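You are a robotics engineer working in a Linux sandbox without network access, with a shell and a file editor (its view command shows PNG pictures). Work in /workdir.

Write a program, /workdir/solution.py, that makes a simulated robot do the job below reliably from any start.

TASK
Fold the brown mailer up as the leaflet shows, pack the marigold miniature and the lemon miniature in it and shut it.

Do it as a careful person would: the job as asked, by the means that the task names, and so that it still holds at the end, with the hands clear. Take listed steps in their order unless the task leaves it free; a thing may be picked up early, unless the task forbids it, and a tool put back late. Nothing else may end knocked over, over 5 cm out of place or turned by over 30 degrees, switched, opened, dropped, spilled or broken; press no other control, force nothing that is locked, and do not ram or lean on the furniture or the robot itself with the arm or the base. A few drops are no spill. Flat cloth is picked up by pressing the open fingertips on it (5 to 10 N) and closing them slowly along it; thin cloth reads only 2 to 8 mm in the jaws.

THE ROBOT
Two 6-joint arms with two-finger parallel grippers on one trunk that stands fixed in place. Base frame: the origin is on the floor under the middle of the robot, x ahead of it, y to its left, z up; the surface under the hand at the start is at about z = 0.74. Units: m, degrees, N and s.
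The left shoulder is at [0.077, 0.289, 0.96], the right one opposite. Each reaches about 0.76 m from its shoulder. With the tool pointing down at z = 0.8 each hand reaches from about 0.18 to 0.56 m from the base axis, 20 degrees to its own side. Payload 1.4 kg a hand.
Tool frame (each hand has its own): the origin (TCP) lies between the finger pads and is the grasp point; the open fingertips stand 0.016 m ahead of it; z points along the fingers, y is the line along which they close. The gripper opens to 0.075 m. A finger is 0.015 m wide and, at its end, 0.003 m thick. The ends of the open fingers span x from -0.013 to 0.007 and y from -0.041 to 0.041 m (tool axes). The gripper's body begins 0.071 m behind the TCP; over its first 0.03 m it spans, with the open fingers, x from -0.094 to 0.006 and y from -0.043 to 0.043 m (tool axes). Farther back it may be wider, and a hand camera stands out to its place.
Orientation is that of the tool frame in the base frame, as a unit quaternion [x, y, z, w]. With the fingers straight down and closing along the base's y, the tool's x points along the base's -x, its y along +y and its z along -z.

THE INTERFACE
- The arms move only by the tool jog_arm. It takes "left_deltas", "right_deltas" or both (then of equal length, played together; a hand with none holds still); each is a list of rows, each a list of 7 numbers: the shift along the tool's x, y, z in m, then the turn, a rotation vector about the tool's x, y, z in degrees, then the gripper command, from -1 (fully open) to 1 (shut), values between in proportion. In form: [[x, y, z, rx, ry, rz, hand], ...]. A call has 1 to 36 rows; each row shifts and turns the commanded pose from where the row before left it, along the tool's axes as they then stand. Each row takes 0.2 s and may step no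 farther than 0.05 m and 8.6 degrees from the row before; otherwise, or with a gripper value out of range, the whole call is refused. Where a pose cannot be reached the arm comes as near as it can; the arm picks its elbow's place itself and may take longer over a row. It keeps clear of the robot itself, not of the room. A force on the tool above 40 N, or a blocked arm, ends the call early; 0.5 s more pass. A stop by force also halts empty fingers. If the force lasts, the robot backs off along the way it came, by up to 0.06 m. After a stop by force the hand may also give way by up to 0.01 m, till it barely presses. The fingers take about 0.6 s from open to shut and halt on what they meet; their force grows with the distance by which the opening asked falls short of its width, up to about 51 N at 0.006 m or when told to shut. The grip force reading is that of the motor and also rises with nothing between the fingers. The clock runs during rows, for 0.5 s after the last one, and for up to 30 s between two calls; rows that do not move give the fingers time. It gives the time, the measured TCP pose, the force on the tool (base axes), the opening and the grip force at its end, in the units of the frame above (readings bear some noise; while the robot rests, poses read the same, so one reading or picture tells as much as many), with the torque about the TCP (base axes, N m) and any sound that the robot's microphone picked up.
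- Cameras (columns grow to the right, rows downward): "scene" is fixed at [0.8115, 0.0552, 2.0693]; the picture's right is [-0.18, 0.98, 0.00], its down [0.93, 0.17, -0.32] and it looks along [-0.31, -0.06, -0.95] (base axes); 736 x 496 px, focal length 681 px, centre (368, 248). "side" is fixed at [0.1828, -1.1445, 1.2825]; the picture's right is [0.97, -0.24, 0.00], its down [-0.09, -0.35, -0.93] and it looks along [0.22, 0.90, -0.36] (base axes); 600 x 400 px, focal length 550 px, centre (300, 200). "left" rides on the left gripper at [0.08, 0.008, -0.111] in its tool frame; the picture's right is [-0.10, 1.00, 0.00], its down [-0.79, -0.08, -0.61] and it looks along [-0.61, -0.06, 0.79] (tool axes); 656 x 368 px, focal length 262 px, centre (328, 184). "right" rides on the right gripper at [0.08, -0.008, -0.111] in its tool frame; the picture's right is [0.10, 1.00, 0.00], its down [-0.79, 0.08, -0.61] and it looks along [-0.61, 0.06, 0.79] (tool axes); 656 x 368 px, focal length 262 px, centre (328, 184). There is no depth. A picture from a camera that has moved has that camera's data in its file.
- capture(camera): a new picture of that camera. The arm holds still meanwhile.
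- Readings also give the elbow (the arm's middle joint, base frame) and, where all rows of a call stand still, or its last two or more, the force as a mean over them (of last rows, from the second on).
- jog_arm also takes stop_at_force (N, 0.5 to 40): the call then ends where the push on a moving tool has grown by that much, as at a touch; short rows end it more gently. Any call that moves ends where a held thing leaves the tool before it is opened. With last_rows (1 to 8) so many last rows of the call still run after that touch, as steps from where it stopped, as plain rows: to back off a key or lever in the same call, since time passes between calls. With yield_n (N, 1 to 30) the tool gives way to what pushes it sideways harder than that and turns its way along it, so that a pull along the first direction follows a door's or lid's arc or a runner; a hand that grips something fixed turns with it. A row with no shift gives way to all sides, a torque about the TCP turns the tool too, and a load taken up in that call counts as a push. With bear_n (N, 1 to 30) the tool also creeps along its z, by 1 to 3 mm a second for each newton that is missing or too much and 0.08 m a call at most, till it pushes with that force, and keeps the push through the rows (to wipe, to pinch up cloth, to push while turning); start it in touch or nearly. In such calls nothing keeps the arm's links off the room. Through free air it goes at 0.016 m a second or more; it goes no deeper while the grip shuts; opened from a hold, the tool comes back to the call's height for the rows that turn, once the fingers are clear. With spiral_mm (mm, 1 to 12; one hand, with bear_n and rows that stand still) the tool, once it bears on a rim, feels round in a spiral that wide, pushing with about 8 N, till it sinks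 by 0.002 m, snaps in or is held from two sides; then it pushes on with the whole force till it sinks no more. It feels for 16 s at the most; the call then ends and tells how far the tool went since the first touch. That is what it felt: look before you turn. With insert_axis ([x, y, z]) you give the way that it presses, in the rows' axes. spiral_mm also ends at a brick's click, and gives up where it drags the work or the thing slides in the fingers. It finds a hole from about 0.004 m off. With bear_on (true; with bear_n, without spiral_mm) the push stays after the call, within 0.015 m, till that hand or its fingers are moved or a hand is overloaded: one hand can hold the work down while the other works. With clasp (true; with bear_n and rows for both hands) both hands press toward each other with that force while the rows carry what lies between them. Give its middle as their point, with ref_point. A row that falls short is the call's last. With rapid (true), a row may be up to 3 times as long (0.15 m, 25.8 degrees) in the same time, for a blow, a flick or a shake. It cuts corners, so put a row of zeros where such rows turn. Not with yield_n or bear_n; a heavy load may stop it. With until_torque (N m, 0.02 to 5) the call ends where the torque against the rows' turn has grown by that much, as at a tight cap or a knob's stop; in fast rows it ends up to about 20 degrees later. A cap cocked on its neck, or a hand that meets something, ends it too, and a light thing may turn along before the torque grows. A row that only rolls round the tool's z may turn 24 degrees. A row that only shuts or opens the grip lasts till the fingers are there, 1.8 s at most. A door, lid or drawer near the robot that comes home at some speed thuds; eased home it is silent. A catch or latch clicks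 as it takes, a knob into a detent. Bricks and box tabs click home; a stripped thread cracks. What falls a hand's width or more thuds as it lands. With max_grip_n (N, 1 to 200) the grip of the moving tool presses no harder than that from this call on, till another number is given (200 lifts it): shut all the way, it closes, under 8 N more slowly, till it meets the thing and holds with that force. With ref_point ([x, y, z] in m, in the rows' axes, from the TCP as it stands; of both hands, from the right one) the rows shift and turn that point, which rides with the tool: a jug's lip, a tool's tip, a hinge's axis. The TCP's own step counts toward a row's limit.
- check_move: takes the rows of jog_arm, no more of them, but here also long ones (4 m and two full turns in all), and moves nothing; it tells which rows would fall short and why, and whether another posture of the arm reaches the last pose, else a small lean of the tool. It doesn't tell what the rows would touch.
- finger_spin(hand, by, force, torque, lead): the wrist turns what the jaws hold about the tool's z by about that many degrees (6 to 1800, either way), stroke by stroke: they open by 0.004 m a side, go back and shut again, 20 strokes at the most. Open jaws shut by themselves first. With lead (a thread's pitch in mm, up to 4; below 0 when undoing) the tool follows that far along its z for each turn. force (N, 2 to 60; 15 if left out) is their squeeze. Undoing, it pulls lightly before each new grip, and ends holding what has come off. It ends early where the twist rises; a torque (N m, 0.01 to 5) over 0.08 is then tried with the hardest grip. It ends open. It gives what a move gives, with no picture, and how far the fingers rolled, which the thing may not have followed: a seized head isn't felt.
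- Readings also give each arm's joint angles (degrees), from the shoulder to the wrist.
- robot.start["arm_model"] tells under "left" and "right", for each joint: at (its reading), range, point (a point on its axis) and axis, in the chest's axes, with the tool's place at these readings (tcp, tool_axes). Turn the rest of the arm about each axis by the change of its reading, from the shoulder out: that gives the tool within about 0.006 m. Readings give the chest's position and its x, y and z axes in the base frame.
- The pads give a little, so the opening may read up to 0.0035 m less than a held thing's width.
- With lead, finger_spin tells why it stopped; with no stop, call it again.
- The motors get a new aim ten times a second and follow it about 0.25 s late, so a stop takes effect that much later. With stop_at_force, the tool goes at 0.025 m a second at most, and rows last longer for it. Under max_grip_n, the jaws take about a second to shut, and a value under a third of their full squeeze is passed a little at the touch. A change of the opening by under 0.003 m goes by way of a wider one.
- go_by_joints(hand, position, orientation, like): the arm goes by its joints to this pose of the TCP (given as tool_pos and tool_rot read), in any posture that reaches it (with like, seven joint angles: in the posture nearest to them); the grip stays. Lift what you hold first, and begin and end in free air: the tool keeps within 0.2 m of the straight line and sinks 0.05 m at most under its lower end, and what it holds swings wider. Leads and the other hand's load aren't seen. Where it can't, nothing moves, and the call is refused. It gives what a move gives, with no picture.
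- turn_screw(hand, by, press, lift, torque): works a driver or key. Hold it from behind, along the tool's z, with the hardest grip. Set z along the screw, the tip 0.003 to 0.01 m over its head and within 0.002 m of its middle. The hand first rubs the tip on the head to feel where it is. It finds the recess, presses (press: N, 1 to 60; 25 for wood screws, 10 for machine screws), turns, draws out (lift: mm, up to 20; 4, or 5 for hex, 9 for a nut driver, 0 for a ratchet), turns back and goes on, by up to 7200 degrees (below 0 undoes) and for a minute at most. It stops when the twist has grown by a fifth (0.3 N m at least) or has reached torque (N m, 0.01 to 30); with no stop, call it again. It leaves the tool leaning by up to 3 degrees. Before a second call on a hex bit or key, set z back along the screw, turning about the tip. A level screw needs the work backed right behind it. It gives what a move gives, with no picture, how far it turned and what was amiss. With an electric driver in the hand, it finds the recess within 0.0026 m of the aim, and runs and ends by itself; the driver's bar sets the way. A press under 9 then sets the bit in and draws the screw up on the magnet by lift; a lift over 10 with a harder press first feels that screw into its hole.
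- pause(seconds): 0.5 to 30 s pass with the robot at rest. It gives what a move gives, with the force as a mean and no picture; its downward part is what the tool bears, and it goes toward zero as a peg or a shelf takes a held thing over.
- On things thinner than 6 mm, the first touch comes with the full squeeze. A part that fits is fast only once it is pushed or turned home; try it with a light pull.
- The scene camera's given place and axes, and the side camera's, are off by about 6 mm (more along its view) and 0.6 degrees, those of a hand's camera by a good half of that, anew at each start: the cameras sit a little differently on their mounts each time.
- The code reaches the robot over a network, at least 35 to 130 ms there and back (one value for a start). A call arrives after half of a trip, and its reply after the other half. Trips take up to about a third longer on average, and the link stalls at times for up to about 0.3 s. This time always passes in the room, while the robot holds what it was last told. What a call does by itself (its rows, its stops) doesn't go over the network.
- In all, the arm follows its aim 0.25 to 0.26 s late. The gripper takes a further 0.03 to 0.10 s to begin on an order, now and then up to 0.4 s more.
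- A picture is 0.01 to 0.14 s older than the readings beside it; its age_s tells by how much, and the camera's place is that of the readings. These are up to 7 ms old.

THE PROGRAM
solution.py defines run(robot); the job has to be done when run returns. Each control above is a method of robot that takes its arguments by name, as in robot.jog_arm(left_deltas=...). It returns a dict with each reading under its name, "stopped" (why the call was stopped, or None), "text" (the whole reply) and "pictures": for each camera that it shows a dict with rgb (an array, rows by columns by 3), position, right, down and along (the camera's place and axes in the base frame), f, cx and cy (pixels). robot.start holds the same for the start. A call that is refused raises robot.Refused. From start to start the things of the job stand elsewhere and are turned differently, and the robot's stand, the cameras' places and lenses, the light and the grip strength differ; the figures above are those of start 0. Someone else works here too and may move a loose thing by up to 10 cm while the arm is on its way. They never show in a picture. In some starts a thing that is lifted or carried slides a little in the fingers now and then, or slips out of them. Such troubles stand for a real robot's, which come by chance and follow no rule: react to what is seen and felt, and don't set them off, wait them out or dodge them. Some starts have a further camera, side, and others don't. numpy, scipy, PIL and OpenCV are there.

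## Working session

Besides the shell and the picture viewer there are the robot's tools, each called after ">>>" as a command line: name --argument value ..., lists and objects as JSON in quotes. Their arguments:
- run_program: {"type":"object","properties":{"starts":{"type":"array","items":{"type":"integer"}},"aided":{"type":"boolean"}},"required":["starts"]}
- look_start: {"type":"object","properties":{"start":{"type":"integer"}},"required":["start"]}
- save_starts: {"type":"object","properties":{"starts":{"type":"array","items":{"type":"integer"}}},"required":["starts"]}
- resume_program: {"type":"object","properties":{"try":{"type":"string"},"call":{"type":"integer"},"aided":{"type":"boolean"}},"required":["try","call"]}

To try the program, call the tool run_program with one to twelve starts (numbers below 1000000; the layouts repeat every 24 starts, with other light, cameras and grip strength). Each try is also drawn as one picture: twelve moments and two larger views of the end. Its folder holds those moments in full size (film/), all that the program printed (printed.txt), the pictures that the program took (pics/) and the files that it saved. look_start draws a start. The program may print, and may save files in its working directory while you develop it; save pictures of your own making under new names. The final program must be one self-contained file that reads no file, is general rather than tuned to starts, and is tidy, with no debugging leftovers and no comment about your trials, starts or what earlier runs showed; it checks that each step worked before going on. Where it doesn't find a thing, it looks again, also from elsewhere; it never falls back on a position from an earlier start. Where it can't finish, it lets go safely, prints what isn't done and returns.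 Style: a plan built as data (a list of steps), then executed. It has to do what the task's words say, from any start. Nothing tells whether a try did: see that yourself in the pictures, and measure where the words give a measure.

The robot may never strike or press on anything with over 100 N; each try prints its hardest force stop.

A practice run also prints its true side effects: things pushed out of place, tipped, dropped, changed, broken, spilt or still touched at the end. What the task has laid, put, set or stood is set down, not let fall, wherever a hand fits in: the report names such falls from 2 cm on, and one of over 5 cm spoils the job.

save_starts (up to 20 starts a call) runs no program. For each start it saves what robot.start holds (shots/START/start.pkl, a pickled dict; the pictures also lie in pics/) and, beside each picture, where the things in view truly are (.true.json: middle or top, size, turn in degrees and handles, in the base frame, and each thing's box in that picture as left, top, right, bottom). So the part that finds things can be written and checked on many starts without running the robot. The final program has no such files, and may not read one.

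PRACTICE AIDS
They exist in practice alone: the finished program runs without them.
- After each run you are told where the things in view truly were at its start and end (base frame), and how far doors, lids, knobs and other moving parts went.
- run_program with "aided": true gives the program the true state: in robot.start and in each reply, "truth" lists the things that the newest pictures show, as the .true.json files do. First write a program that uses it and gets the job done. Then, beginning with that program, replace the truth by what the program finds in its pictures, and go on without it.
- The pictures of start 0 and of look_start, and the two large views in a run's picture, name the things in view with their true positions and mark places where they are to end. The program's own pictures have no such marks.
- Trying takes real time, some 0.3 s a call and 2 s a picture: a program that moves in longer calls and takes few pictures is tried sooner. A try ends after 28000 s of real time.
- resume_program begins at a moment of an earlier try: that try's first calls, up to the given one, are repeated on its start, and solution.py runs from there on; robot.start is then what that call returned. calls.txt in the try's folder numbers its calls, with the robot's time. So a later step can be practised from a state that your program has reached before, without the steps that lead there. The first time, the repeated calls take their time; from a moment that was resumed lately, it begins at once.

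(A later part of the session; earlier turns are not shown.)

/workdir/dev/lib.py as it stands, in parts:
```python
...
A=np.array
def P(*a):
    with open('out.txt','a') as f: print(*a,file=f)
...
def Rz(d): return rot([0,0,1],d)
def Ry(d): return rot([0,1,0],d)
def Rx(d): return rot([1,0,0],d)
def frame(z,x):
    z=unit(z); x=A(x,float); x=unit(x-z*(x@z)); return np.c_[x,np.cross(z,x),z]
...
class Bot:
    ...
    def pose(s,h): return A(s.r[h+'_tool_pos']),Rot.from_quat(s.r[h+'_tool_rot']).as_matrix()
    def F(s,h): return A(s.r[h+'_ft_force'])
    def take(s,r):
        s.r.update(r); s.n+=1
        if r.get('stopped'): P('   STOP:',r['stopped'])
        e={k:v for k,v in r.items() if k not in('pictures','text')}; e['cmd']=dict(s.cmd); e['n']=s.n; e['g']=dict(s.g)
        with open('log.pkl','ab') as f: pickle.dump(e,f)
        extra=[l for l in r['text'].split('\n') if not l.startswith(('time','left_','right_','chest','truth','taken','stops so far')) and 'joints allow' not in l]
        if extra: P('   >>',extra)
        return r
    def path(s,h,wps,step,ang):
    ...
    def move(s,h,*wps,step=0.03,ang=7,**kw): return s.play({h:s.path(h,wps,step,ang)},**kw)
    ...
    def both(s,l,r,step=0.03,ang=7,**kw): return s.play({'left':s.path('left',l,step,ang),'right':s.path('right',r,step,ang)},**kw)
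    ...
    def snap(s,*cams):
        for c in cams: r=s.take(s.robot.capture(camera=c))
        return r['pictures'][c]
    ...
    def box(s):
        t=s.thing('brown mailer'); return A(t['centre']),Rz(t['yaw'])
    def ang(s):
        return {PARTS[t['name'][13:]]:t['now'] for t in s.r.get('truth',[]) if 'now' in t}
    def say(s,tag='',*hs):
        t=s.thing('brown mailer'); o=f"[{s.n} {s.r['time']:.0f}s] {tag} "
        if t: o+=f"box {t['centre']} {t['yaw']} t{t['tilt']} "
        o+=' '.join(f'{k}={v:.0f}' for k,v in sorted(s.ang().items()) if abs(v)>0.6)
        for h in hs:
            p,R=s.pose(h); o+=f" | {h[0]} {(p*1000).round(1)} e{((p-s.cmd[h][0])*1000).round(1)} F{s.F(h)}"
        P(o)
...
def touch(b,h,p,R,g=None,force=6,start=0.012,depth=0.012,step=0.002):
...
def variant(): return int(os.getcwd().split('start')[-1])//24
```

```bash
cd /workdir; cat runs/006_start0/solution.py; for s in 0 24 48; do echo == $s; cut -c1-220 runs/006_start$s/printed.txt | head -50; done
```

```text
import sys; sys.path.insert(0,'/workdir/dev')
from lib import *
def run(robot):
    b=Bot(robot)
    D=frame([0,0,-1],[-1,0,0])
    b.both([([0.3,0.4,0.95],D,1)],[([0.3,-0.4,0.95],D,-1)])
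    b.snap('scene'); c,B=b.box(); c[2]=0.74
    W=lambda u,v,z:c+B@A([u,v,z])/1000
    RL=frame([0.1,-0.25,-1],[-0.7,0.7,0])
    b.move('left',(W(-30,0,60),RL),(W(-30,0,30),),(W(-30,0,11),))
    # close looks at the right finger
    b.move('right',(W(110,-20,70),frame([0,0,-1],[-0.5,-0.8,0]),1)); b.snap('left')
    b.move('right',(W(200,0,70),D,-1))
    out=[]
    for be,ga,op in ((2,0,75),(-5,0,0),(-15,0,0),(5,20,75),(5,-20,75),(25,0,75),(45,0,75)):
        R=B@Ry(be)@Rx(ga)@frame([0,0,-1],[0,-1,0]); s=np.sign(R[:,1]@B[:,0]); g=1-2*op/75
        tip=lambda u,z:(W(u,0,z)-R@A([0,s*op/2,16])/1000,R,g)
        b.move('right',tip(214,30),tip(214,10))
        for z in np.arange(6,-14,-1.5):
            b.go('right',*tip(214,z))
            if b.F('right')[2]>4.5: break
        z0=z; o=f'be{be} ga{ga} op{op} z0={z0} '
        b.move('right',tip(180,z0+0.5),step=0.005)
        def st():
            a=b.ang(); return '(%.0f %.0f %.0f ey%.0f) '%(a.get('ro',-99),a.get('rt',-99),a.get('ri',-99),1000*(b.pose('right')[0]-b.cmd['right'][0])[1])
        o+=st()
        b.move('right',tip(180,z0+14),step=0.005); o+=st()
        b.take(robot.pause(seconds=2)); o+=st()
        b.move('right',tip(180,z0+24),step=0.005); o+=st()
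        b.move('right',tip(220,z0+24)); o+=st()
        print(o)
    b.snap('side')
== 0
be2 ga0 op75 z0=-7.5 (-0 0 0 ey-21) (-0 0 0 ey-13) (-0 0 0 ey-12) (-0 0 0 ey-12) (-0 0 0 ey-10) 
be-5 ga0 op0 z0=-7.5 (-0 0 0 ey-20) (2 2 2 ey-20) (2 2 2 ey-20) (4 4 4 ey-19) (0 0 1 ey-12) 
be-15 ga0 op0 z0=-7.5 (0 1 1 ey-21) (1 3 3 ey-20) (1 4 4 ey-20) (4 5 5 ey-19) (0 0 0 ey-12) 
be5 ga20 op75 z0=-4.5 (-0 0 0 ey-18) (3 2 1 ey-17) (3 2 2 ey-17) (0 1 1 ey-13) (0 1 1 ey-11) 
   UNREACHABLE right (np.float64(-12.14189318369084), 5) [ 0.4554 -0.1493  0.7882] [ 18.  86.  14. 100.  84.   2.]
   UNREACHABLE right (np.float64(-9.52799776461579), 0) [ 0.4554 -0.1493  0.7642] [18. 88. 14. 98. 84.  2.]
   UNREACHABLE right (np.float64(-9.364295364430461), 0) [ 0.4554 -0.1493  0.7627] [18. 89. 14. 97. 84.  2.]
   UNREACHABLE right (np.float64(-9.200569606567797), 0) [ 0.4554 -0.1493  0.7612] [18. 89. 14. 97. 84.  2.]
   UNREACHABLE right (np.float64(-9.036823160399123), 0) [ 0.4554 -0.1493  0.7597] [18. 89. 14. 97. 84.  2.]
   UNREACHABLE right (np.float64(-8.873058697322136), 0) [ 0.4554 -0.1493  0.7582] [18. 89. 14. 97. 84.  2.]
   UNREACHABLE right (np.float64(-8.709278890499917), 0) [ 0.4554 -0.1493  0.7567] [18. 89. 14. 97. 84.  2.]
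   UNREACHABLE right (np.float64(-8.545486414599381), 0) [ 0.4554 -0.1493  0.7552] [18. 89. 14. 97. 84.  2.]
   UNREACHABLE right (np.float64(-8.409599298468295), 0) [ 0.4554 -0.1493  0.7537] [18. 90. 14. 96. 84.  2.]
   UNREACHABLE right (np.float64(-11.510605353293846), 6) [ 0.4471 -0.1164  0.7542] [22. 89. 14. 96. 83.  6.]
   UNREACHABLE right (np.float64(-11.805334921760835), 2) [ 0.4471 -0.1164  0.7677] [22. 88. 14. 98. 83.  6.]
   UNREACHABLE right (np.float64(-12.24592716948758), 1) [ 0.4471 -0.1164  0.7777] [22. 87. 14. 99. 83.  6.]
   UNREACHABLE right (np.float64(-11.064154120575665), 1) [ 0.4568 -0.1552  0.7777] [18. 87. 14. 99. 84.  2.]
be5 ga-20 op75 z0=-4.5 (0 1 1 ey-19) (3 1 1 ey-18) (3 1 1 ey-18) (6 4 3 ey-18) (0 1 1 ey-11) 
be25 ga0 op75 z0=-6.0 (0 1 1 ey-36) (-0 0 1 ey-15) (-0 0 1 ey-13) (-0 0 1 ey-13) (-0 0 1 ey-12) 
be45 ga0 op75 z0=-3.0 (-0 0 1 ey-24) (0 -0 0 ey-13) (0 -0 0 ey-12) (0 -0 0 ey-13) (0 -0 0 ey-11) 
== 24
be2 ga0 op75 z0=-9.0 (-0 0 0 ey-23) (0 0 0 ey-15) (0 0 0 ey-14) (0 0 0 ey-14) (0 0 0 ey-13) 
be-5 ga0 op0 z0=-10.5 (0 0 0 ey-26) (1 1 1 ey-21) (1 1 1 ey-21) (4 4 4 ey-20) (0 1 1 ey-15) 
be-15 ga0 op0 z0=-9.0 (0 1 1 ey-21) (2 2 2 ey-21) (2 3 3 ey-21) (5 5 4 ey-20) (0 0 1 ey-14) 
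be5 ga20 op75 z0=-6.0 (-0 0 1 ey-21) (3 1 1 ey-18) (3 1 1 ey-17) (-0 1 1 ey-14) (-0 1 1 ey-14) 
   UNREACHABLE right (np.float64(-12.14189318369084), 5) [ 0.4554 -0.1493  0.7882] [ 18.  86.  14. 100.  84.   2.]
   UNREACHABLE right (np.float64(-9.52799776461579), 0) [ 0.4554 -0.1493  0.7642] [18. 88. 14. 98. 84.  2.]
   UNREACHABLE right (np.float64(-9.364295364430461), 0) [ 0.4554 -0.1493  0.7627] [18. 89. 14. 97. 84.  2.]
   UNREACHABLE right (np.float64(-9.200569606567797), 0) [ 0.4554 -0.1493  0.7612] [18. 89. 14. 97. 84.  2.]
   UNREACHABLE right (np.float64(-9.036823160399123), 0) [ 0.4554 -0.1493  0.7597] [18. 89. 14. 97. 84.  2.]
   UNREACHABLE right (np.float64(-8.873058697322136), 0) [ 0.4554 -0.1493  0.7582] [18. 89. 14. 97. 84.  2.]
   UNREACHABLE right (np.float64(-8.709278890499917), 0) [ 0.4554 -0.1493  0.7567] [18. 89. 14. 97. 84.  2.]
   UNREACHABLE right (np.float64(-8.545486414599381), 0) [ 0.4554 -0.1493  0.7552] [18. 89. 14. 97. 84.  2.]
   UNREACHABLE right (np.float64(-8.409599298468295), 0) [ 0.4554 -0.1493  0.7537] [18. 90. 14. 96. 84.  2.]
   UNREACHABLE right (np.float64(-8.40002689211894), 0) [ 0.4554 -0.1493  0.7522] [18. 90. 14. 96. 84.  2.]
   UNREACHABLE right (np.float64(-11.499165243633813), 6) [ 0.4471 -0.1164  0.7527] [22. 90. 14. 96. 83.  6.]
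   UNREACHABLE right (np.float64(-11.75554999188999), 2) [ 0.4471 -0.1164  0.7662] [22. 88. 14. 97. 83.  6.]
   UNREACHABLE right (np.float64(-12.167797342941377), 1) [ 0.4471 -0.1164  0.7762] [22. 87. 14. 98. 83.  6.]
   UNREACHABLE right (np.float64(-10.900679298309186), 1) [ 0.4568 -0.1552  0.7762] [18. 87. 14. 99. 84.  2.]
be5 ga-20 op75 z0=-6.0 (-0 1 1 ey-22) (3 1 1 ey-19) (3 2 1 ey-18) (5 4 3 ey-17) (0 1 1 ey-12) 
be25 ga0 op75 z0=-7.5 (0 1 1 ey-38) (-0 0 0 ey-14) (-0 0 0 ey-14) (-0 0 0 ey-14) (-0 0 0 ey-13) 
be45 ga0 op75 z0=-6.0 (-0 0 0 ey-33) (0 -0 0 ey-16) (0 -0 0 ey-16) (0 -0 0 ey-15) (0 -0 0 ey-14) 
== 48
be2 ga0 op75 z0=-7.5 (-0 0 0 ey-18) (0 0 0 ey-12) (0 0 0 ey-12) (0 0 0 ey-12) (0 0 0 ey-11) 
be-5 ga0 op0 z0=-9.0 (0 0 0 ey-23) (2 2 1 ey-20) (2 2 2 ey-20) (4 4 4 ey-19) (0 1 1 ey-13) 
be-15 ga0 op0 z0=-9.0 (0 1 1 ey-21) (1 3 2 ey-20) (1 3 3 ey-20) (4 5 5 ey-19) (0 0 1 ey-13) 
be5 ga20 op75 z0=-6.0 (-0 0 0 ey-20) (3 1 1 ey-17) (3 1 1 ey-17) (6 3 3 ey-16) (0 1 1 ey-12) 
   UNREACHABLE right (np.float64(-12.14189318369084), 5) [ 0.4554 -0.1493  0.7882] [ 18.  86.  14. 100.  84.   2.]
   UNREACHABLE right (np.float64(-9.52799776461579), 0) [ 0.4554 -0.1493  0.7642] [18. 88. 14. 98. 84.  2.]
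   UNREACHABLE right (np.float64(-9.364295364430461), 0) [ 0.4554 -0.1493  0.7627] [18. 89. 14. 97. 84.  2.]
   UNREACHABLE right (np.float64(-9.200569606567797), 0) [ 0.4554 -0.1493  0.7612] [18. 89. 14. 97. 84.  2.]
   UNREACHABLE right (np.float64(-9.036823160399123), 0) [ 0.4554 -0.1493  0.7597] [18. 89. 14. 97. 84.  2.]
   UNREACHABLE right (np.float64(-8.873058697322136), 0) [ 0.4554 -0.1493  0.7582] [18. 89. 14. 97. 84.  2.]
   UNREACHABLE right (np.float64(-8.709278890499917), 0) [ 0.4554 -0.1493  0.7567] [18. 89. 14. 97. 84.  2.]
   UNREACHABLE right (np.float64(-8.545486414599381), 0) [ 0.4554 -0.1493  0.7552] [18. 89. 14. 97. 84.  2.]
   UNREACHABLE right (np.float64(-8.409599298468295), 0) [ 0.4554 -0.1493  0.7537] [18. 90. 14. 96. 84.  2.]
   UNREACHABLE right (np.float64(-11.510605353293846), 6) [ 0.4471 -0.1164  0.7542] [22. 89. 14. 96. 83.  6.]
   UNREACHABLE right (np.float64(-11.805334921760835), 2) [ 0.4471 -0.1164  0.7677] [22. 88. 14. 98. 83.  6.]
   UNREACHABLE right (np.float64(-12.24592716948758), 1) [ 0.4471 -0.1164  0.7777] [22. 87. 14. 99. 83.  6.]
   UNREACHABLE right (np.float64(-11.064154120575665), 1) [ 0.4568 -0.1552  0.7777] [18. 87. 14. 99. 84.  2.]
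be5 ga-20 op75 z0=-4.5 (0 1 1 ey-19) (2 1 1 ey-18) (2 1 1 ey-18) (5 3 3 ey-18) (0 1 1 ey-12) 
be25 ga0 op75 z0=-6.0 (0 1 1 ey-37) (-0 1 1 ey-14) (-0 1 1 ey-13) (-0 1 1 ey-13) (-0 1 1 ey-12) 
be45 ga0 op75 z0=-4.5 (-0 1 1 ey-30) (0 -0 -0 ey-15) (0 -0 -0 ey-14) (0 -0 -0 ey-14) (0 -0 -0 ey-11) 
```

```bash
cd /workdir; cat > solution.py <<'E'
import sys; sys.path.insert(0,'/workdir/dev')
from lib import *
cs=lambda d:(np.cos(np.radians(d)),np.sin(np.radians(d)))
def run(robot):
    k=variant()
    b=Bot(robot)
    b.both([([0.3,0.4,0.95],D,1)],[([0.3,-0.4,0.95],D,1)])
    b.snap('scene'); c,B=b.box(); c[2]=0.74
    W=lambda u,v,z:c+B@A([u,v,z])/1000
    RL=frame([0.0,-0.75,-1],[-0.3,0.9,0])
    side=k==0
    touch(b,'left',W(-50,0,10) if side else W(-30,30,10),RL,g=1,force=22); b.say('hold','left')
    V=[(-10,8,0),(-10,4,0),(-10,13,0),(0,8,0),(8,8,0),(15,8,0),(-20,8,0),(-10,8,12),(-10,8,-12)]
    if k==2: V=[(-10,8,1),(-3,8,1),(3,8,1),(10,8,1),(-3,4,1),(-3,13,1)]
    for be,lag,ga in V:
        c,B=b.box(); c[2]=0.74
        op=0
        if k==2: op=40;ga=0
        if side: E=B@Rz(90); o=W(202.5,0,0); xs=-1
        else: E=B; o=W(55,-106.7,0); xs=1
        R=E@Rx(be)@Ry(ga)@frame([0,0,-1],[xs,0,0]); sy=np.sign(R[:,1]@E[:,1])
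        face=A([0,sy*0.003,0.016]) if op==0 else A([0,-sy*op/2000,0.016])
        if k==2 and be<0: 
            R=E@Rx(be)@frame([0,0,-1],[xs,0,0]); op=75; face=A([0,sy*0.0405,0.016])
        tip=lambda d,z:(o+E@A([0,d,z])/1000-R@face,R,1-2*op/75)
        z0=1000*touch(b,'right',*tip(-9,0)[:2],g=1-2*op/75,force=4.5,start=0.008)
        def st():
            p,Rm=b.pose('right'); q=1000*E.T@(p+Rm@face-o); a=b.ang()
            h=53.2*np.sin(np.radians(a.get('F',0))) if not side else np.radians(112*a.get('ro',0)+58*a.get('rt',0)+53*a.get('ri',0))
            return '[d%.1f z%.1f h%.1f f%.0f] '%(q[1],q[2],h,b.F('right')[2])
        s=f'be{be} lag{lag} ga{ga} op{op} z0={z0:.0f} '+st()
        b.move('right',tip(14,z0),step=0.005); s+=st()
        b.move('right',tip(lag,z0),step=0.005); s+=st()
        for dz in (3,5,7,10,14,20):
            b.move('right',tip(lag+dz*0.1,z0+dz),step=0.002); s+=st()
        b.move('right',tip(-15,z0+20)); s+=st()
        P(s); P('      box',1000*(b.box()[0]-c)[:2])
        if b.ang().get('F',0)>0.5 or b.ang().get('ri',0)>0.4:
            touch(b,'right',*tip(14,0)[:2],force=6); b.move('right',tip(14,15),tip(-15,15))
E
```

```text
(no output)
```

>>> run_program --starts '[0,24,48]' --aided true

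```text
start 0: the program ran to its end; ended at 180 s after 169 calls; force stops 0; side effects: mailer is still touched; picture: runs/015_start0/film.png
truly, at the start (base frame, m): brown mailer middle [0.407, 0.022, 0.741], turned -76.0 degrees; marigold miniature middle [0.483, 0.322, 0.748], turned -43.0 degrees; brown mailer inside top [0.411, 0.023, 0.742], turned -76.0 degrees; lemon miniature middle [0.482, -0.346, 0.748], turned 129.0 degrees; brown mailer left front ear middle [0.304, 0.111, 0.741], turned to -0.0 degrees (shut 90.0, open 0.0); brown mailer left outer wall middle [0.379, 0.136, 0.741], turned to -0.0 degrees (shut 90.0, open 0.0); brown mailer left wall top middle [0.372, 0.165, 0.741], turned to 0.0 degrees (shut 90.0, open 0.0); brown mailer left inner wall middle [0.365, 0.193, 0.741], turned to 0.0 degrees (shut 90.0, open 0.0); brown mailer front wall middle [0.329, 0.002, 0.741], turned to 0.0 degrees (shut 90.0, open 0.0); brown mailer left back ear middle [0.457, 0.149, 0.741], turned to 0.0 degrees (shut 90.0, open 0.0); brown mailer back wall middle [0.485, 0.041, 0.741], turned to -0.0 degrees (shut 90.0, open 0.0); brown mailer right front ear middle [0.358, -0.106, 0.741], turned to -0.0 degrees (shut 90.0, open 0.0); brown mailer left lid wing middle [0.539, 0.16, 0.741], turned to 0.0 degrees (shut 90.0, open 0.0); brown mailer right outer wall middle [0.436, -0.093, 0.741], turned to -0.0 degrees (shut 90.0, open 0.0); brown mailer lid middle [0.562, 0.061, 0.741], turned to -0.0 degrees (shut 90.0, open 0.0); brown mailer right wall top middle [0.443, -0.121, 0.741], turned to 0.0 degrees (shut 90.0, open 0.0)
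truly, at the end (base frame, m): brown mailer middle [0.407, 0.015, 0.741], turned -76.0 degrees; marigold miniature middle [0.483, 0.322, 0.748], turned -43.0 degrees; brown mailer inside top [0.411, 0.016, 0.742], turned -76.0 degrees; lemon miniature middle [0.482, -0.346, 0.748], turned 129.0 degrees; brown mailer left outer wall middle [0.378, 0.129, 0.741], turned to 0.0 degrees (shut 90.0, open 0.0); brown mailer right inner wall middle [0.451, -0.156, 0.741], turned to 0.0 degrees (shut 90.0, open 0.0); brown mailer right wall top middle [0.443, -0.128, 0.741], turned to -0.0 degrees (shut 90.0, open 0.0); brown mailer left wall top middle [0.371, 0.158, 0.741], turned to -0.0 degrees (shut 90.0, open 0.0); brown mailer left back ear middle [0.456, 0.143, 0.741], turned to 0.0 degrees (shut 90.0, open 0.0); brown mailer left front ear middle [0.303, 0.104, 0.741], turned to 0.0 degrees (shut 90.0, open 0.0); brown mailer back wall middle [0.485, 0.035, 0.741], turned to 0.0 degrees (shut 90.0, open 0.0); brown mailer front wall middle [0.329, -0.005, 0.741], turned to 0.0 degrees (shut 90.0, open 0.0); brown mailer right outer wall middle [0.436, -0.099, 0.741], turned to -0.0 degrees (shut 90.0, open 0.0); brown mailer left inner wall middle [0.364, 0.186, 0.741], turned to -0.0 degrees (shut 90.0, open 0.0); brown mailer right front ear middle [0.358, -0.113, 0.741], turned to -0.0 degrees (shut 90.0, open 0.0); brown mailer right back ear middle [0.511, -0.074, 0.741], turned to -0.0 degrees (shut 90.0, open 0.0)
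truly, parts that move: brown mailer left front ear turns from 90 (shut) to 0 (open) degrees: -0 at the start, -0 to -0 on the way, 0 at the end; brown mailer left outer wall turns from 90 (shut) to 0 (open) degrees: -0 at the start, -0 to -0 on the way, 0 at the end; brown mailer left wall top turns from 90 (shut) to 0 (open) degrees: 0 at the start, 0 to 0 on the way, -0 at the end; brown mailer left inner wall turns from 90 (shut) to 0 (open) degrees: 0 at the start, 0 to 0 on the way, -0 at the end; brown mailer front wall turns from 90 (shut) to 0 (open) degrees: 0 at the start, 0 to 0 on the way, 0 at the end; brown mailer left back ear turns from 90 (shut) to 0 (open) degrees: 0 at the start, 0 to 0 on the way, 0 at the end; brown mailer back wall turns from 90 (shut) to 0 (open) degrees: -0 at the start, -0 to -0 on the way, 0 at the end; brown mailer right front ear turns from 90 (shut) to 0 (open) degrees: -0 at the start, -0 to -0 on the way, -0 at the end

start 24: the program ran to its end; ended at 158 s after 157 calls; force stops 0; side effects: mailer is still touched; picture: runs/015_start24/film.png
truly, at the start (base frame, m): brown mailer middle [0.407, 0.022, 0.741], turned -76.0 degrees; marigold miniature middle [0.483, 0.322, 0.748], turned -43.0 degrees; brown mailer inside top [0.411, 0.023, 0.742], turned -76.0 degrees; lemon miniature middle [0.482, -0.346, 0.748], turned 129.0 degrees; brown mailer right front ear middle [0.358, -0.106, 0.741], turned to -0.0 degrees (shut 90.0, open 0.0); brown mailer front wall middle [0.329, 0.002, 0.741], turned to 0.0 degrees (shut 90.0, open 0.0); brown mailer right outer wall middle [0.436, -0.093, 0.741], turned to -0.0 degrees (shut 90.0, open 0.0); brown mailer right wall top middle [0.443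, -0.121, 0.741], turned to 0.0 degrees (shut 90.0, open 0.0); brown mailer right inner wall middle [0.45, -0.149, 0.741], turned to 0.0 degrees (shut 90.0, open 0.0); brown mailer right back ear middle [0.511, -0.067, 0.741], turned to 0.0 degrees (shut 90.0, open 0.0); brown mailer left front ear middle [0.304, 0.111, 0.741], turned to -0.0 degrees (shut 90.0, open 0.0); brown mailer back wall middle [0.485, 0.041, 0.741], turned to -0.0 degrees (shut 90.0, open 0.0); brown mailer left outer wall middle [0.379, 0.136, 0.741], turned to -0.0 degrees (shut 90.0, open 0.0); brown mailer left wall top middle [0.372, 0.165, 0.741], turned to 0.0 degrees (shut 90.0, open 0.0); brown mailer right lid wing middle [0.589, -0.038, 0.741], turned to 0.0 degrees (shut 90.0, open 0.0); brown mailer left back ear middle [0.457, 0.149, 0.741], turned to 0.0 degrees (shut 90.0, open 0.0)
truly, at the end (base frame, m): brown mailer middle [0.408, 0.016, 0.741], turned -76.0 degrees; marigold miniature middle [0.483, 0.322, 0.748], turned -43.0 degrees; brown mailer inside top [0.412, 0.017, 0.742], turned -76.0 degrees; lemon miniature middle [0.482, -0.346, 0.748], turned 129.0 degrees; brown mailer back wall middle [0.486, 0.036, 0.741], turned to 0.0 degrees (shut 90.0, open 0.0); brown mailer left back ear middle [0.456, 0.143, 0.741], turned to 0.1 degrees (shut 90.0, open 0.0); brown mailer left outer wall middle [0.378, 0.13, 0.741], turned to 0.0 degrees (shut 90.0, open 0.0); brown mailer front wall middle [0.33, -0.004, 0.741], turned to -0.0 degrees (shut 90.0, open 0.0); brown mailer right front ear middle [0.359, -0.112, 0.741], turned to -0.0 degrees (shut 90.0, open 0.0); brown mailer left wall top middle [0.371, 0.158, 0.741], turned to -0.0 degrees (shut 90.0, open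 0.0); brown mailer left front ear middle [0.304, 0.104, 0.741], turned to 0.0 degrees (shut 90.0, open 0.0); brown mailer lid middle [0.563, 0.055, 0.741], turned to -0.0 degrees (shut 90.0, open 0.0); brown mailer left inner wall middle [0.364, 0.186, 0.741], turned to -0.0 degrees (shut 90.0, open 0.0); brown mailer left lid wing middle [0.539, 0.155, 0.741], turned to 0.0 degrees (shut 90.0, open 0.0); brown mailer right outer wall middle [0.437, -0.099, 0.741], turned to 0.0 degrees (shut 90.0, open 0.0); brown mailer right back ear middle [0.512, -0.073, 0.741], turned to 0.0 degrees (shut 90.0, open 0.0)
truly, parts that move: brown mailer right front ear turns from 90 (shut) to 0 (open) degrees: -0 at the start, -0 to -0 on the way, -0 at the end; brown mailer front wall turns from 90 (shut) to 0 (open) degrees: 0 at the start, 0 to 3.9 on the way, -0 at the end; brown mailer right outer wall turns from 90 (shut) to 0 (open) degrees: -0 at the start, -0 to -0 on the way, 0 at the end; brown mailer right wall top turns from 90 (shut) to 0 (open) degrees: 0 at the start, 0 to 0 on the way, -0 at the end; brown mailer right inner wall turns from 90 (shut) to 0 (open) degrees: 0 at the start, 0 to 0 on the way, 0 at the end; brown mailer right back ear turns from 90 (shut) to 0 (open) degrees: 0 at the start, 0 to 0 on the way, 0 at the end; brown mailer left front ear turns from 90 (shut) to 0 (open) degrees: -0 at the start, -0 to -0 on the way, 0 at the end; brown mailer back wall turns from 90 (shut) to 0 (open) degrees: -0 at the start, -0 to -0 on the way, 0 at the end

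start 48: the program ran to its end; ended at 102 s after 97 calls; force stops 0; side effects: mailer is still touched; picture: runs/015_start48/film.png
truly, at the start (base frame, m): brown mailer middle [0.407, 0.022, 0.741], turned -76.0 degrees; marigold miniature middle [0.483, 0.322, 0.748], turned -43.0 degrees; brown mailer inside top [0.411, 0.023, 0.742], turned -76.0 degrees; lemon miniature middle [0.482, -0.346, 0.748], turned 129.0 degrees; brown mailer left front ear middle [0.304, 0.111, 0.741], turned to -0.0 degrees (shut 90.0, open 0.0); brown mailer right front ear middle [0.358, -0.106, 0.741], turned to -0.0 degrees (shut 90.0, open 0.0); brown mailer left outer wall middle [0.379, 0.136, 0.741], turned to -0.0 degrees (shut 90.0, open 0.0); brown mailer left wall top middle [0.372, 0.165, 0.741], turned to 0.0 degrees (shut 90.0, open 0.0); brown mailer left inner wall middle [0.365, 0.193, 0.741], turned to 0.0 degrees (shut 90.0, open 0.0); brown mailer front wall middle [0.329, 0.002, 0.741], turned to 0.0 degrees (shut 90.0, open 0.0); brown mailer right outer wall middle [0.436, -0.093, 0.741], turned to -0.0 degrees (shut 90.0, open 0.0); brown mailer right wall top middle [0.443, -0.121, 0.741], turned to 0.0 degrees (shut 90.0, open 0.0); brown mailer right inner wall middle [0.45, -0.149, 0.741], turned to 0.0 degrees (shut 90.0, open 0.0); brown mailer left back ear middle [0.457, 0.149, 0.741], turned to 0.0 degrees (shut 90.0, open 0.0); brown mailer back wall middle [0.485, 0.041, 0.741], turned to -0.0 degrees (shut 90.0, open 0.0); brown mailer right back ear middle [0.511, -0.067, 0.741], turned to 0.0 degrees (shut 90.0, open 0.0)
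truly, at the end (base frame, m): brown mailer middle [0.408, 0.017, 0.741], turned -75.0 degrees; marigold miniature middle [0.483, 0.322, 0.748], turned -43.0 degrees; brown mailer inside top [0.412, 0.018, 0.742], turned -75.0 degrees; lemon miniature middle [0.482, -0.346, 0.748], turned 129.0 degrees; brown mailer back wall middle [0.486, 0.037, 0.741], turned to 0.0 degrees (shut 90.0, open 0.0); brown mailer left back ear middle [0.456, 0.145, 0.741], turned to 0.0 degrees (shut 90.0, open 0.0); brown mailer left outer wall middle [0.378, 0.131, 0.741], turned to 0.0 degrees (shut 90.0, open 0.0); brown mailer right front ear middle [0.36, -0.111, 0.741], turned to 0.0 degrees (shut 90.0, open 0.0); brown mailer front wall middle [0.33, -0.003, 0.741], turned to -0.0 degrees (shut 90.0, open 0.0); brown mailer left wall top middle [0.371, 0.16, 0.741], turned to -0.0 degrees (shut 90.0, open 0.0); brown mailer left front ear middle [0.304, 0.105, 0.741], turned to 0.0 degrees (shut 90.0, open 0.0); brown mailer lid middle [0.563, 0.057, 0.741], turned to -0.0 degrees (shut 90.0, open 0.0); brown mailer left inner wall middle [0.364, 0.187, 0.741], turned to -0.0 degrees (shut 90.0, open 0.0); brown mailer left lid wing middle [0.539, 0.157, 0.741], turned to 0.0 degrees (shut 90.0, open 0.0); brown mailer right back ear middle [0.512, -0.071, 0.741], turned to 0.0 degrees (shut 90.0, open 0.0); brown mailer right outer wall middle [0.438, -0.097, 0.741], turned to 0.1 degrees (shut 90.0, open 0.0)
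truly, parts that move: brown mailer left front ear turns from 90 (shut) to 0 (open) degrees: -0 at the start, -0 to -0 on the way, 0 at the end; brown mailer right front ear turns from 90 (shut) to 0 (open) degrees: -0 at the start, -0 to -0 on the way, 0 at the end; brown mailer left outer wall turns from 90 (shut) to 0 (open) degrees: -0 at the start, -0 to -0 on the way, 0 at the end; brown mailer left wall top turns from 90 (shut) to 0 (open) degrees: 0 at the start, 0 to 0 on the way, -0 at the end; brown mailer left inner wall turns from 90 (shut) to 0 (open) degrees: 0 at the start, 0 to 0 on the way, -0 at the end; brown mailer front wall turns from 90 (shut) to 0 (open) degrees: 0 at the start, 0 to 6.1 on the way, -0 at the end; brown mailer right outer wall turns from 90 (shut) to 0 (open) degrees: -0 at the start, -0 to 0.1 on the way, 0.1 at the end; brown mailer right wall top turns from 90 (shut) to 0 (open) degrees: 0 at the start, 0 to 0 on the way, -0 at the end
```

```bash
cd /workdir; for s in 0 24 48; do echo == $s; cut -c1-330 runs/015_start$s/out.txt; done
```

```text
== 0
[5 8s] hold box [0.407, 0.022, 0.741] -76.0 t0  | l [389.5  73.4 762.1] e[-5.4  2.9  7.7] F[-2.8  9.1 23.2]
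be-10 lag8 ga0 op0 z0=-3 [d-6.5 z-0.7 h-0.0 f5] [d5.6 z-0.6 h-0.0 f3] [d2.9 z-0.5 h-0.0 f4] [d3.0 z0.0 h-0.0 f0] [d3.8 z0.5 h0.0 f-1] [d4.2 z1.8 h1.0 f-4] [d4.5 z4.5 h3.6 f-3] [d4.4 z8.8 h8.0 f-4] [d5.2 z14.4 h13.5 f-4] [d-14.1 z15.1 h2.2 f-2] 
      box [ 0. -1.]
be-10 lag4 ga0 op0 z0=-5 [d-9.6 z-1.3 h0.0 f6] [d1.8 z-1.0 h0.0 f6] [d-1.6 z-1.1 h0.0 f6] [d-1.5 z-0.6 h0.0 f3] [d-0.6 z0.2 h0.0 f-0] [d1.3 z0.3 h0.0 f-2] [d3.2 z1.4 h0.2 f-4] [d2.8 z5.0 h3.7 f-4] [d3.8 z11.2 h2.2 f-4] [d-14.6 z13.0 h2.2 f-3] 
      box [ 0. -1.]
be-10 lag13 ga0 op0 z0=-5 [d-10.4 z-1.3 h2.0 f7] [d1.4 z-1.3 h2.0 f5] [d1.8 z-1.3 h2.0 f6] [d2.5 z-0.4 h2.0 f2] [d3.0 z0.0 h2.0 f-0] [d4.4 z0.5 h2.0 f-2] [d4.8 z1.8 h3.1 f-4] [d4.9 z6.2 h7.6 f-3] [d5.6 z11.5 h12.9 f-2] [d-15.7 z12.3 h1.8 f-3] 
      box [ 0. -1.]
be0 lag8 ga0 op0 z0=-3 [d-9.8 z-0.6 h0.0 f5] [d3.3 z-0.7 h0.0 f4] [d2.3 z-0.6 h0.0 f5] [d2.9 z-0.4 h0.0 f2] [d3.0 z0.3 h0.0 f-1] [d4.7 z1.2 h0.4 f-3] [d5.0 z3.4 h2.1 f-3] [d5.8 z6.8 h2.7 f-4] [d6.8 z12.4 h2.7 f-4] [d-14.9 z13.3 h2.7 f-2] 
      box [ 0. -1.]
be8 lag8 ga0 op0 z0=-2 [d-10.3 z0.0 h0.0 f5] [d-5.5 z-0.4 h0.0 f8] [d-6.9 z-0.2 h0.0 f6] [d-6.5 z0.3 h0.0 f4] [d-5.3 z0.4 h0.0 f-2] [d4.8 z1.8 h0.0 f-2] [d5.4 z4.0 h0.0 f-3] [d5.6 z7.1 h0.0 f-4] [d7.2 z13.0 h0.0 f-4] [d-15.4 z14.5 h0.0 f-2] 
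      box [ 0. -1.]
be15 lag8 ga0 op0 z0=-3 [d-10.0 z0.2 h0.0 f6] [d-4.8 z-0.1 h0.0 f10] [d-6.1 z-0.5 h0.0 f8] [d-6.1 z-0.1 h0.0 f7] [d-6.3 z0.7 h0.0 f4] [d5.0 z3.3 h0.0 f0] [d6.1 z3.7 h0.0 f-3] [d6.8 z6.5 h0.0 f-4] [d6.7 z12.0 h0.0 f-4] [d-15.5 z15.6 h0.0 f0] 
      box [0. 0.]
be-20 lag8 ga0 op0 z0=-5 [d-9.5 z-1.2 h0.0 f6] [d3.8 z-1.0 h0.0 f6] [d0.9 z-0.9 h0.0 f5] [d1.1 z-0.5 h0.0 f2] [d2.0 z0.3 h0.0 f-1] [d3.1 z0.6 h0.0 f-3] [d3.4 z3.3 h2.6 f-4] [d3.9 z6.9 h6.1 f-4] [d4.5 z12.3 h11.5 f-4] [d-15.4 z13.5 h2.4 f-2] 
      box [ 0. -1.]
be-10 lag8 ga12 op0 z0=-3 [d-10.4 z1.0 h0.0 f5] [d4.3 z0.8 h0.0 f4] [d1.7 z1.1 h0.0 f5] [d2.3 z1.6 h0.0 f1] [d2.4 z1.9 h0.0 f1] [d3.6 z2.3 h0.0 f-2] [d4.6 z3.8 h0.0 f-3] [d7.0 z8.0 h0.0 f-4] [d7.5 z13.2 h0.0 f-4] [d-14.5 z16.1 h0.0 f-3] 
      box [0. 0.]
be-10 lag8 ga-12 op0 z0=-3 [d-8.9 z0.7 h0.0 f5] [d3.2 z0.7 h0.0 f4] [d0.8 z0.5 h0.0 f4] [d1.3 z1.3 h0.0 f-1] [d2.0 z1.7 h0.0 f-2] [d4.0 z2.7 h0.0 f-4] [d5.6 z5.1 h0.0 f-3] [d6.3 z9.4 h0.0 f-4] [d6.8 z15.4 h0.0 f-3] [d-16.6 z15.7 h0.0 f-3] 
      box [ 0. -1.]
== 24
[6 9s] hold box [0.407, 0.022, 0.741] -76.0 t0  | l [424.7  60.5 761.8] e[-4.2  2.1 10.6] F[ 0.9  6.9 22.1]
be-10 lag8 ga0 op0 z0=-2 [d-10.6 z1.0 h-0.0 f7] [d-0.9 z1.2 h-0.0 f4] [d-1.6 z1.3 h-0.0 f5] [d-1.4 z2.2 h0.6 f-0] [d-1.9 z2.8 h0.5 f-2] [d-1.0 z3.9 h1.4 f-2] [d-1.3 z5.4 h2.9 f-4] [d5.4 z9.7 h0.6 f-2] [d8.7 z14.2 h0.6 f-4] [d-17.9 z17.0 h0.6 f-2] 
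      box [ 0. -1.]
be-10 lag4 ga0 op0 z0=-1 [d-10.2 z1.4 h-0.0 f7] [d-0.7 z1.2 h-0.0 f4] [d-1.9 z1.5 h-0.0 f3] [d-1.6 z1.9 h-0.0 f1] [d-1.7 z2.5 h0.0 f-2] [d-1.7 z3.1 h0.3 f-4] [d-0.3 z6.4 h0.7 f-2] [d3.5 z9.6 h0.7 f-4] [d5.1 z15.0 h0.7 f-4] [d-17.3 z18.7 h0.7 f-2] 
      box [ 0. -1.]
be-10 lag13 ga0 op0 z0=-2 [d-10.8 z1.4 h-0.0 f7] [d-1.0 z1.2 h-0.0 f4] [d-0.9 z1.4 h-0.0 f3] [d-0.6 z1.8 h0.0 f-1] [d0.0 z2.3 h0.0 f-3] [d0.1 z3.7 h1.3 f-4] [d0.3 z6.2 h3.6 f-5] [d2.6 z9.2 h0.1 f-4] [d12.9 z14.7 h0.1 f-4] [d-17.5 z17.1 h0.1 f-2] 
      box [ 1. -1.]
be0 lag8 ga0 op0 z0=-1 [d-11.2 z1.3 h0.1 f8] [d-7.1 z1.0 h0.1 f8] [d-7.1 z1.2 h0.1 f6] [d-6.7 z1.9 h0.1 f2] [d-1.1 z2.5 h0.1 f-4] [d-0.3 z3.3 h0.6 f-4] [d-0.4 z6.0 h3.3 f-4] [d3.5 z9.9 h0.7 f-4] [d7.8 z15.7 h0.7 f-3] [d-18.6 z17.9 h0.7 f-2] 
      box [ 0. -1.]
be8 lag8 ga0 op0 z0=1 [d-11.0 z2.1 h-0.0 f6] [d-8.6 z1.0 h-0.0 f13] [d-9.1 z1.6 h-0.0 f12] [d-8.7 z2.2 h-0.0 f4] [d-2.3 z3.3 h-0.0 f-0] [d2.8 z5.8 h0.0 f-3] [d5.1 z7.5 h0.0 f-4] [d6.4 z11.8 h0.0 f-3] [d8.4 z18.0 h0.0 f-5] [d-20.3 z17.3 h-0.0 f-3] 
      box [0. 0.]
be15 lag8 ga0 op0 z0=3 [d-13.7 z3.2 h-0.0 f6] [d0.0 z2.5 h-0.0 f11] [d-0.7 z2.6 h-0.0 f12] [d0.1 z3.5 h-0.0 f2] [d0.1 z3.7 h-0.0 f-1] [d2.9 z6.8 h-0.0 f-4] [d5.6 z10.1 h-0.0 f-4] [d7.5 z13.7 h-0.0 f-4] [d7.2 z19.3 h-0.0 f-4] [d-20.0 z21.6 h-0.0 f-2] 
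      box [ 0. -1.]
   >> ['right hand out of reach, approached as far as the arm can: row 6 (row 6: the arm would meet the other arm; short by 0.008 m and 0.0 degrees)']
   >> ['right hand out of reach, approached as far as the arm can: row 1 (row 1: the arm would meet the other arm; short by 0.013 m and 0.0 degrees)']
   >> ['right hand out of reach, approached as far as the arm can: row 1 (row 1: the arm would meet the other arm; short by 0.016 m and 0.0 degrees)']
   >> ['right hand out of reach, approached as far as the arm can: row 1 (row 1: the arm would meet the other arm; short by 0.018 m and 0.0 degrees)']
   >> ['right hand out of reach, approached as far as the arm can: row 1 (row 1: the arm would meet the other arm; short by 0.02 m and 0.0 degrees)']
   >> ['right hand out of reach, approached as far as the arm can: row 1 (row 1: the arm would meet the other arm; short by 0.023 m and 0.0 degrees)']
   >> ['right hand out of reach, approached as far as the arm can: row 1 (row 1: the arm would meet the other arm; short by 0.025 m and 0.0 degrees)']
   >> ['right hand out of reach, approached as far as the arm can: row 1 (row 1: the arm would meet the other arm; short by 0.026 m and 0.0 degrees)']
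   >> ['right hand out of reach, approached as far as the arm can: row 1 (row 1: the arm would meet the other arm; short by 0.027 m and 0.0 degrees)']
   >> ['right hand out of reach, approached as far as the arm can: row 1 (row 1: the arm would meet the other arm; short by 0.005 m and 0.0 degrees)']
   >> ['right hand out of reach, approached as far as the arm can: row 1 (row 1: the arm would meet the other arm; short by 0.005 m and 0.0 degrees)']
be-20 lag8 ga0 op0 z0=-13 [d-8.6 z17.1 h-0.0 f0] [d-8.6 z17.1 h-0.0 f2] [d-8.6 z17.1 h-0.0 f1] [d-8.6 z17.0 h-0.0 f2] [d-7.7 z17.9 h-0.0 f1] [d-8.4 z19.4 h-0.0 f-2] [d-8.9 z21.4 h-0.0 f-3] [d-9.7 z24.8 h-0.0 f-4] [d-8.3 z30.8 h-0.0 f-4] [d-36.0 z34.7 h-0.0 f-2] 
      box [0. 0.]
be-10 lag8 ga12 op0 z0=-13 [d-28.4 z17.7 h-0.0 f3] [d-3.7 z15.3 h-0.0 f2] [d-12.4 z13.3 h-0.0 f-2] [d-11.8 z15.4 h-0.0 f-3] [d-10.6 z17.5 h-0.0 f-4] [d-10.0 z19.7 h-0.0 f-3] [d-9.7 z23.1 h-0.0 f-4] [d-9.3 z26.2 h-0.0 f-3] [d-9.3 z32.6 h-0.0 f-4] [d-35.7 z35.7 h-0.0 f-1] 
      box [ 0. -1.]
be-10 lag8 ga-12 op0 z0=-13 [d-29.2 z19.5 h-0.0 f3] [d-6.4 z14.8 h-0.0 f2] [d-13.3 z13.0 h-0.0 f-3] [d-12.0 z15.5 h-0.0 f-3] [d-11.8 z17.1 h-0.0 f-4] [d-11.6 z19.1 h-0.0 f-4] [d-12.3 z22.0 h-0.0 f-4] [d-10.5 z26.2 h-0.0 f-4] [d-10.1 z33.3 h-0.0 f-4] [d-36.1 z37.3 h-0.0 f-2] 
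      box [0. 0.]
== 48
[7 9s] hold box [0.407, 0.022, 0.741] -76.0 t0  | l [424.9  60.3 761.9] e[-4.   1.9 11.2] F[-0.6  6.6 22.4]
be-10 lag8 ga0 op75 z0=-1 [d-8.3 z1.7 h-0.0 f6] [d-3.0 z1.7 h-0.0 f6] [d-3.8 z1.6 h-0.0 f8] [d-3.4 z2.1 h-0.0 f2] [d-2.3 z2.8 h-0.0 f-2] [d-2.2 z3.1 h0.0 f-2] [d-1.8 z5.8 h2.8 f-6] [d4.9 z10.3 h0.7 f-3] [d8.6 z16.0 h0.7 f-4] [d-16.7 z17.9 h0.7 f-2] 
      box [ 0. -1.]
be-3 lag8 ga0 op75 z0=-1 [d-9.1 z1.8 h-0.0 f7] [d-6.4 z1.2 h-0.0 f14] [d-7.0 z1.2 h-0.0 f14] [d-7.0 z1.8 h-0.0 f6] [d-6.8 z2.2 h-0.0 f3] [d-1.4 z3.3 h-0.0 f-1] [d-1.3 z5.2 h1.7 f-4] [d-1.1 z7.9 h4.2 f-5] [d7.2 z15.5 h0.5 f-4] [d-17.3 z17.1 h0.5 f-3] 
      box [ 0. -1.]
be3 lag8 ga0 op40 z0=-1 [d-11.0 z1.3 h-0.0 f8] [d-8.7 z4.2 h0.0 f14] [d-9.5 z4.0 h0.0 f14] [d-9.4 z4.5 h0.0 f8] [d-9.1 z4.7 h0.0 f6] [d-8.8 z5.5 h-0.0 f-2] [d6.3 z5.8 h-0.0 f-4] [d8.1 z9.6 h-0.0 f-4] [d8.4 z16.2 h-0.0 f-4] [d-18.6 z18.3 h-0.0 f-3] 
      box [ 0. -1.]
be10 lag8 ga0 op40 z0=-1 [d-10.1 z1.6 h-0.0 f7] [d-7.6 z1.0 h-0.0 f13] [d-8.3 z1.1 h-0.0 f12] [d-8.0 z2.0 h-0.0 f4] [d-7.9 z2.3 h-0.0 f2] [d-0.4 z2.8 h-0.0 f-4] [d4.2 z6.5 h-0.0 f-3] [d8.3 z10.6 h-0.0 f-4] [d8.6 z16.2 h-0.0 f-4] [d-18.5 z17.5 h-0.0 f-3] 
      box [0. 0.]
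be-3 lag4 ga0 op75 z0=-1 [d-8.2 z1.8 h-0.0 f5] [d-5.4 z1.3 h-0.0 f12] [d-6.0 z1.6 h-0.0 f12] [d-5.7 z2.1 h-0.0 f6] [d-5.8 z2.7 h-0.0 f1] [d-1.5 z3.0 h0.0 f-2] [d-1.4 z4.9 h1.6 f-4] [d1.7 z10.0 h0.9 f-3] [d4.9 z16.2 h0.9 f-3] [d-17.1 z17.2 h0.9 f-2] 
      box [ 0. -1.]
be-3 lag13 ga0 op75 z0=1 [d-10.3 z2.1 h-0.0 f5] [d-8.0 z1.5 h-0.0 f10] [d-8.2 z1.5 h-0.0 f10] [d-0.6 z2.5 h-0.0 f3] [d-0.4 z2.9 h-0.0 f0] [d-0.2 z3.5 h0.4 f-2] [d0.1 z5.4 h1.9 f-4] [d0.4 z9.2 h5.7 f-5] [d11.4 z17.8 h-0.0 f-4] [d-16.3 z19.1 h-0.0 f-4] 
      box [ 1. -1.]
```

```bash
cd /workdir; cat > solution.py <<'E'
import sys; sys.path.insert(0,'/workdir/dev')
from lib import *
cs=lambda d:(np.cos(np.radians(d)),np.sin(np.radians(d)))
def run(robot):
    k=variant()
    b=Bot(robot)
    b.both([([0.3,0.4,0.95],D,1)],[([0.3,-0.4,0.95],D,1)])
    b.snap('scene'); c,B=b.box(); c[2]=0.74
    W=lambda u,v,z:c+B@A([u,v,z])/1000
    RL=frame([0.0,-0.75,-1],[-0.3,0.9,0])
    side=k==0
    touch(b,'left',W(-50,0,10) if side else W(-35,30,10),RL,g=1,force=24); b.say('hold','left')
    V=[(14,25)] if side else [(20,-10),(28,-10),(14,25),(20,25),(28,25)] if k==1 else [(20,25),(25,25),(30,25)]
    for lag,b2 in V:
        c,B=b.box(); c[2]=0.74
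        if side: E=B@Rz(90); o=W(202.5,0,0); xs=-1; L=111.7
        else: E=B; o=W(55,-106.7,0); xs=1; L=53.2
        def tip(d,z,be=-10):
            R=E@Rx(be)@frame([0,0,-1],[xs,0,0]); sy=np.sign(R[:,1]@E[:,1])
            return (o+E@A([0,d,z])/1000-R@A([0,sy*0.003,0.016]),R,1)
        z0=1000*touch(b,'right',*tip(-9,0)[:2],g=1,force=4.5,start=0.008)
        def st():
            p,Rm=b.pose('right'); q=1000*E.T@(p+Rm@A([0,np.sign(Rm[:,1]@E[:,1])*0.003,0.016])-o); a=b.ang()
            h=a.get('F',0) if not side else (a.get('ro',0),a.get('rt',0),a.get('ri',0))
            return '[d%.1f z%.1f a%s f%.0f] '%(q[1],q[2],h,b.F('right')[2])
        s=f'lag{lag} b2 {b2} z0={z0:.0f} '+st()
        b.move('right',tip(lag,z0),step=0.005); s+=st()
        b.move('right',tip(lag,z0+9),step=0.002); s+=st()
        b.move('right',tip(lag,z0+12,(b2-10)/2),step=0.002,ang=5); s+=st()
        b.move('right',tip(lag+1,z0+16,b2),step=0.002,ang=5); s+=st()
        b.move('right',tip(lag+2,z0+22,b2),step=0.002); s+=st()
        if k!=1 and (side or b.ang().get('F',0)>8):
            P(s)
            arc=lambda th,r:tip(L-r*cs(th)[0],r*cs(th)[1],b2)
            r=L*0.7
            if side: b.move('right',arc(15,L-14),arc(25,L-14),step=0.004); P(st())
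            for th in (30,45,60,75,90,105,120,135,150):
                b.move('right',arc(th,r),step=0.006); s='th%d '%th+st()
                if th in(45,90,120): b.snap('side')
                b.move('right',arc(th-20,r+3),arc(max(th-45,5),r+12),step=0.01); s+=st()
                if th>60:
                    b.move('right',arc(th-65,r+12),step=0.015); s+=st()
                P(s)
            b.take(robot.pause(seconds=10)); P(st()); return
        b.move('right',tip(-15,z0+22,b2)); s+=st()
        P(s); P('      box',1000*(b.box()[0]-c)[:2])
        if b.ang().get('F',0)>0.5 or b.ang().get('ri',0)>0.4:
            b.move('right',tip(-15,40),tip(14,40)); touch(b,'right',*tip(14,0)[:2],force=6); b.move('right',tip(14,15),tip(-15,15)); P('      flat',st())
E
```

```text
(no output)
```

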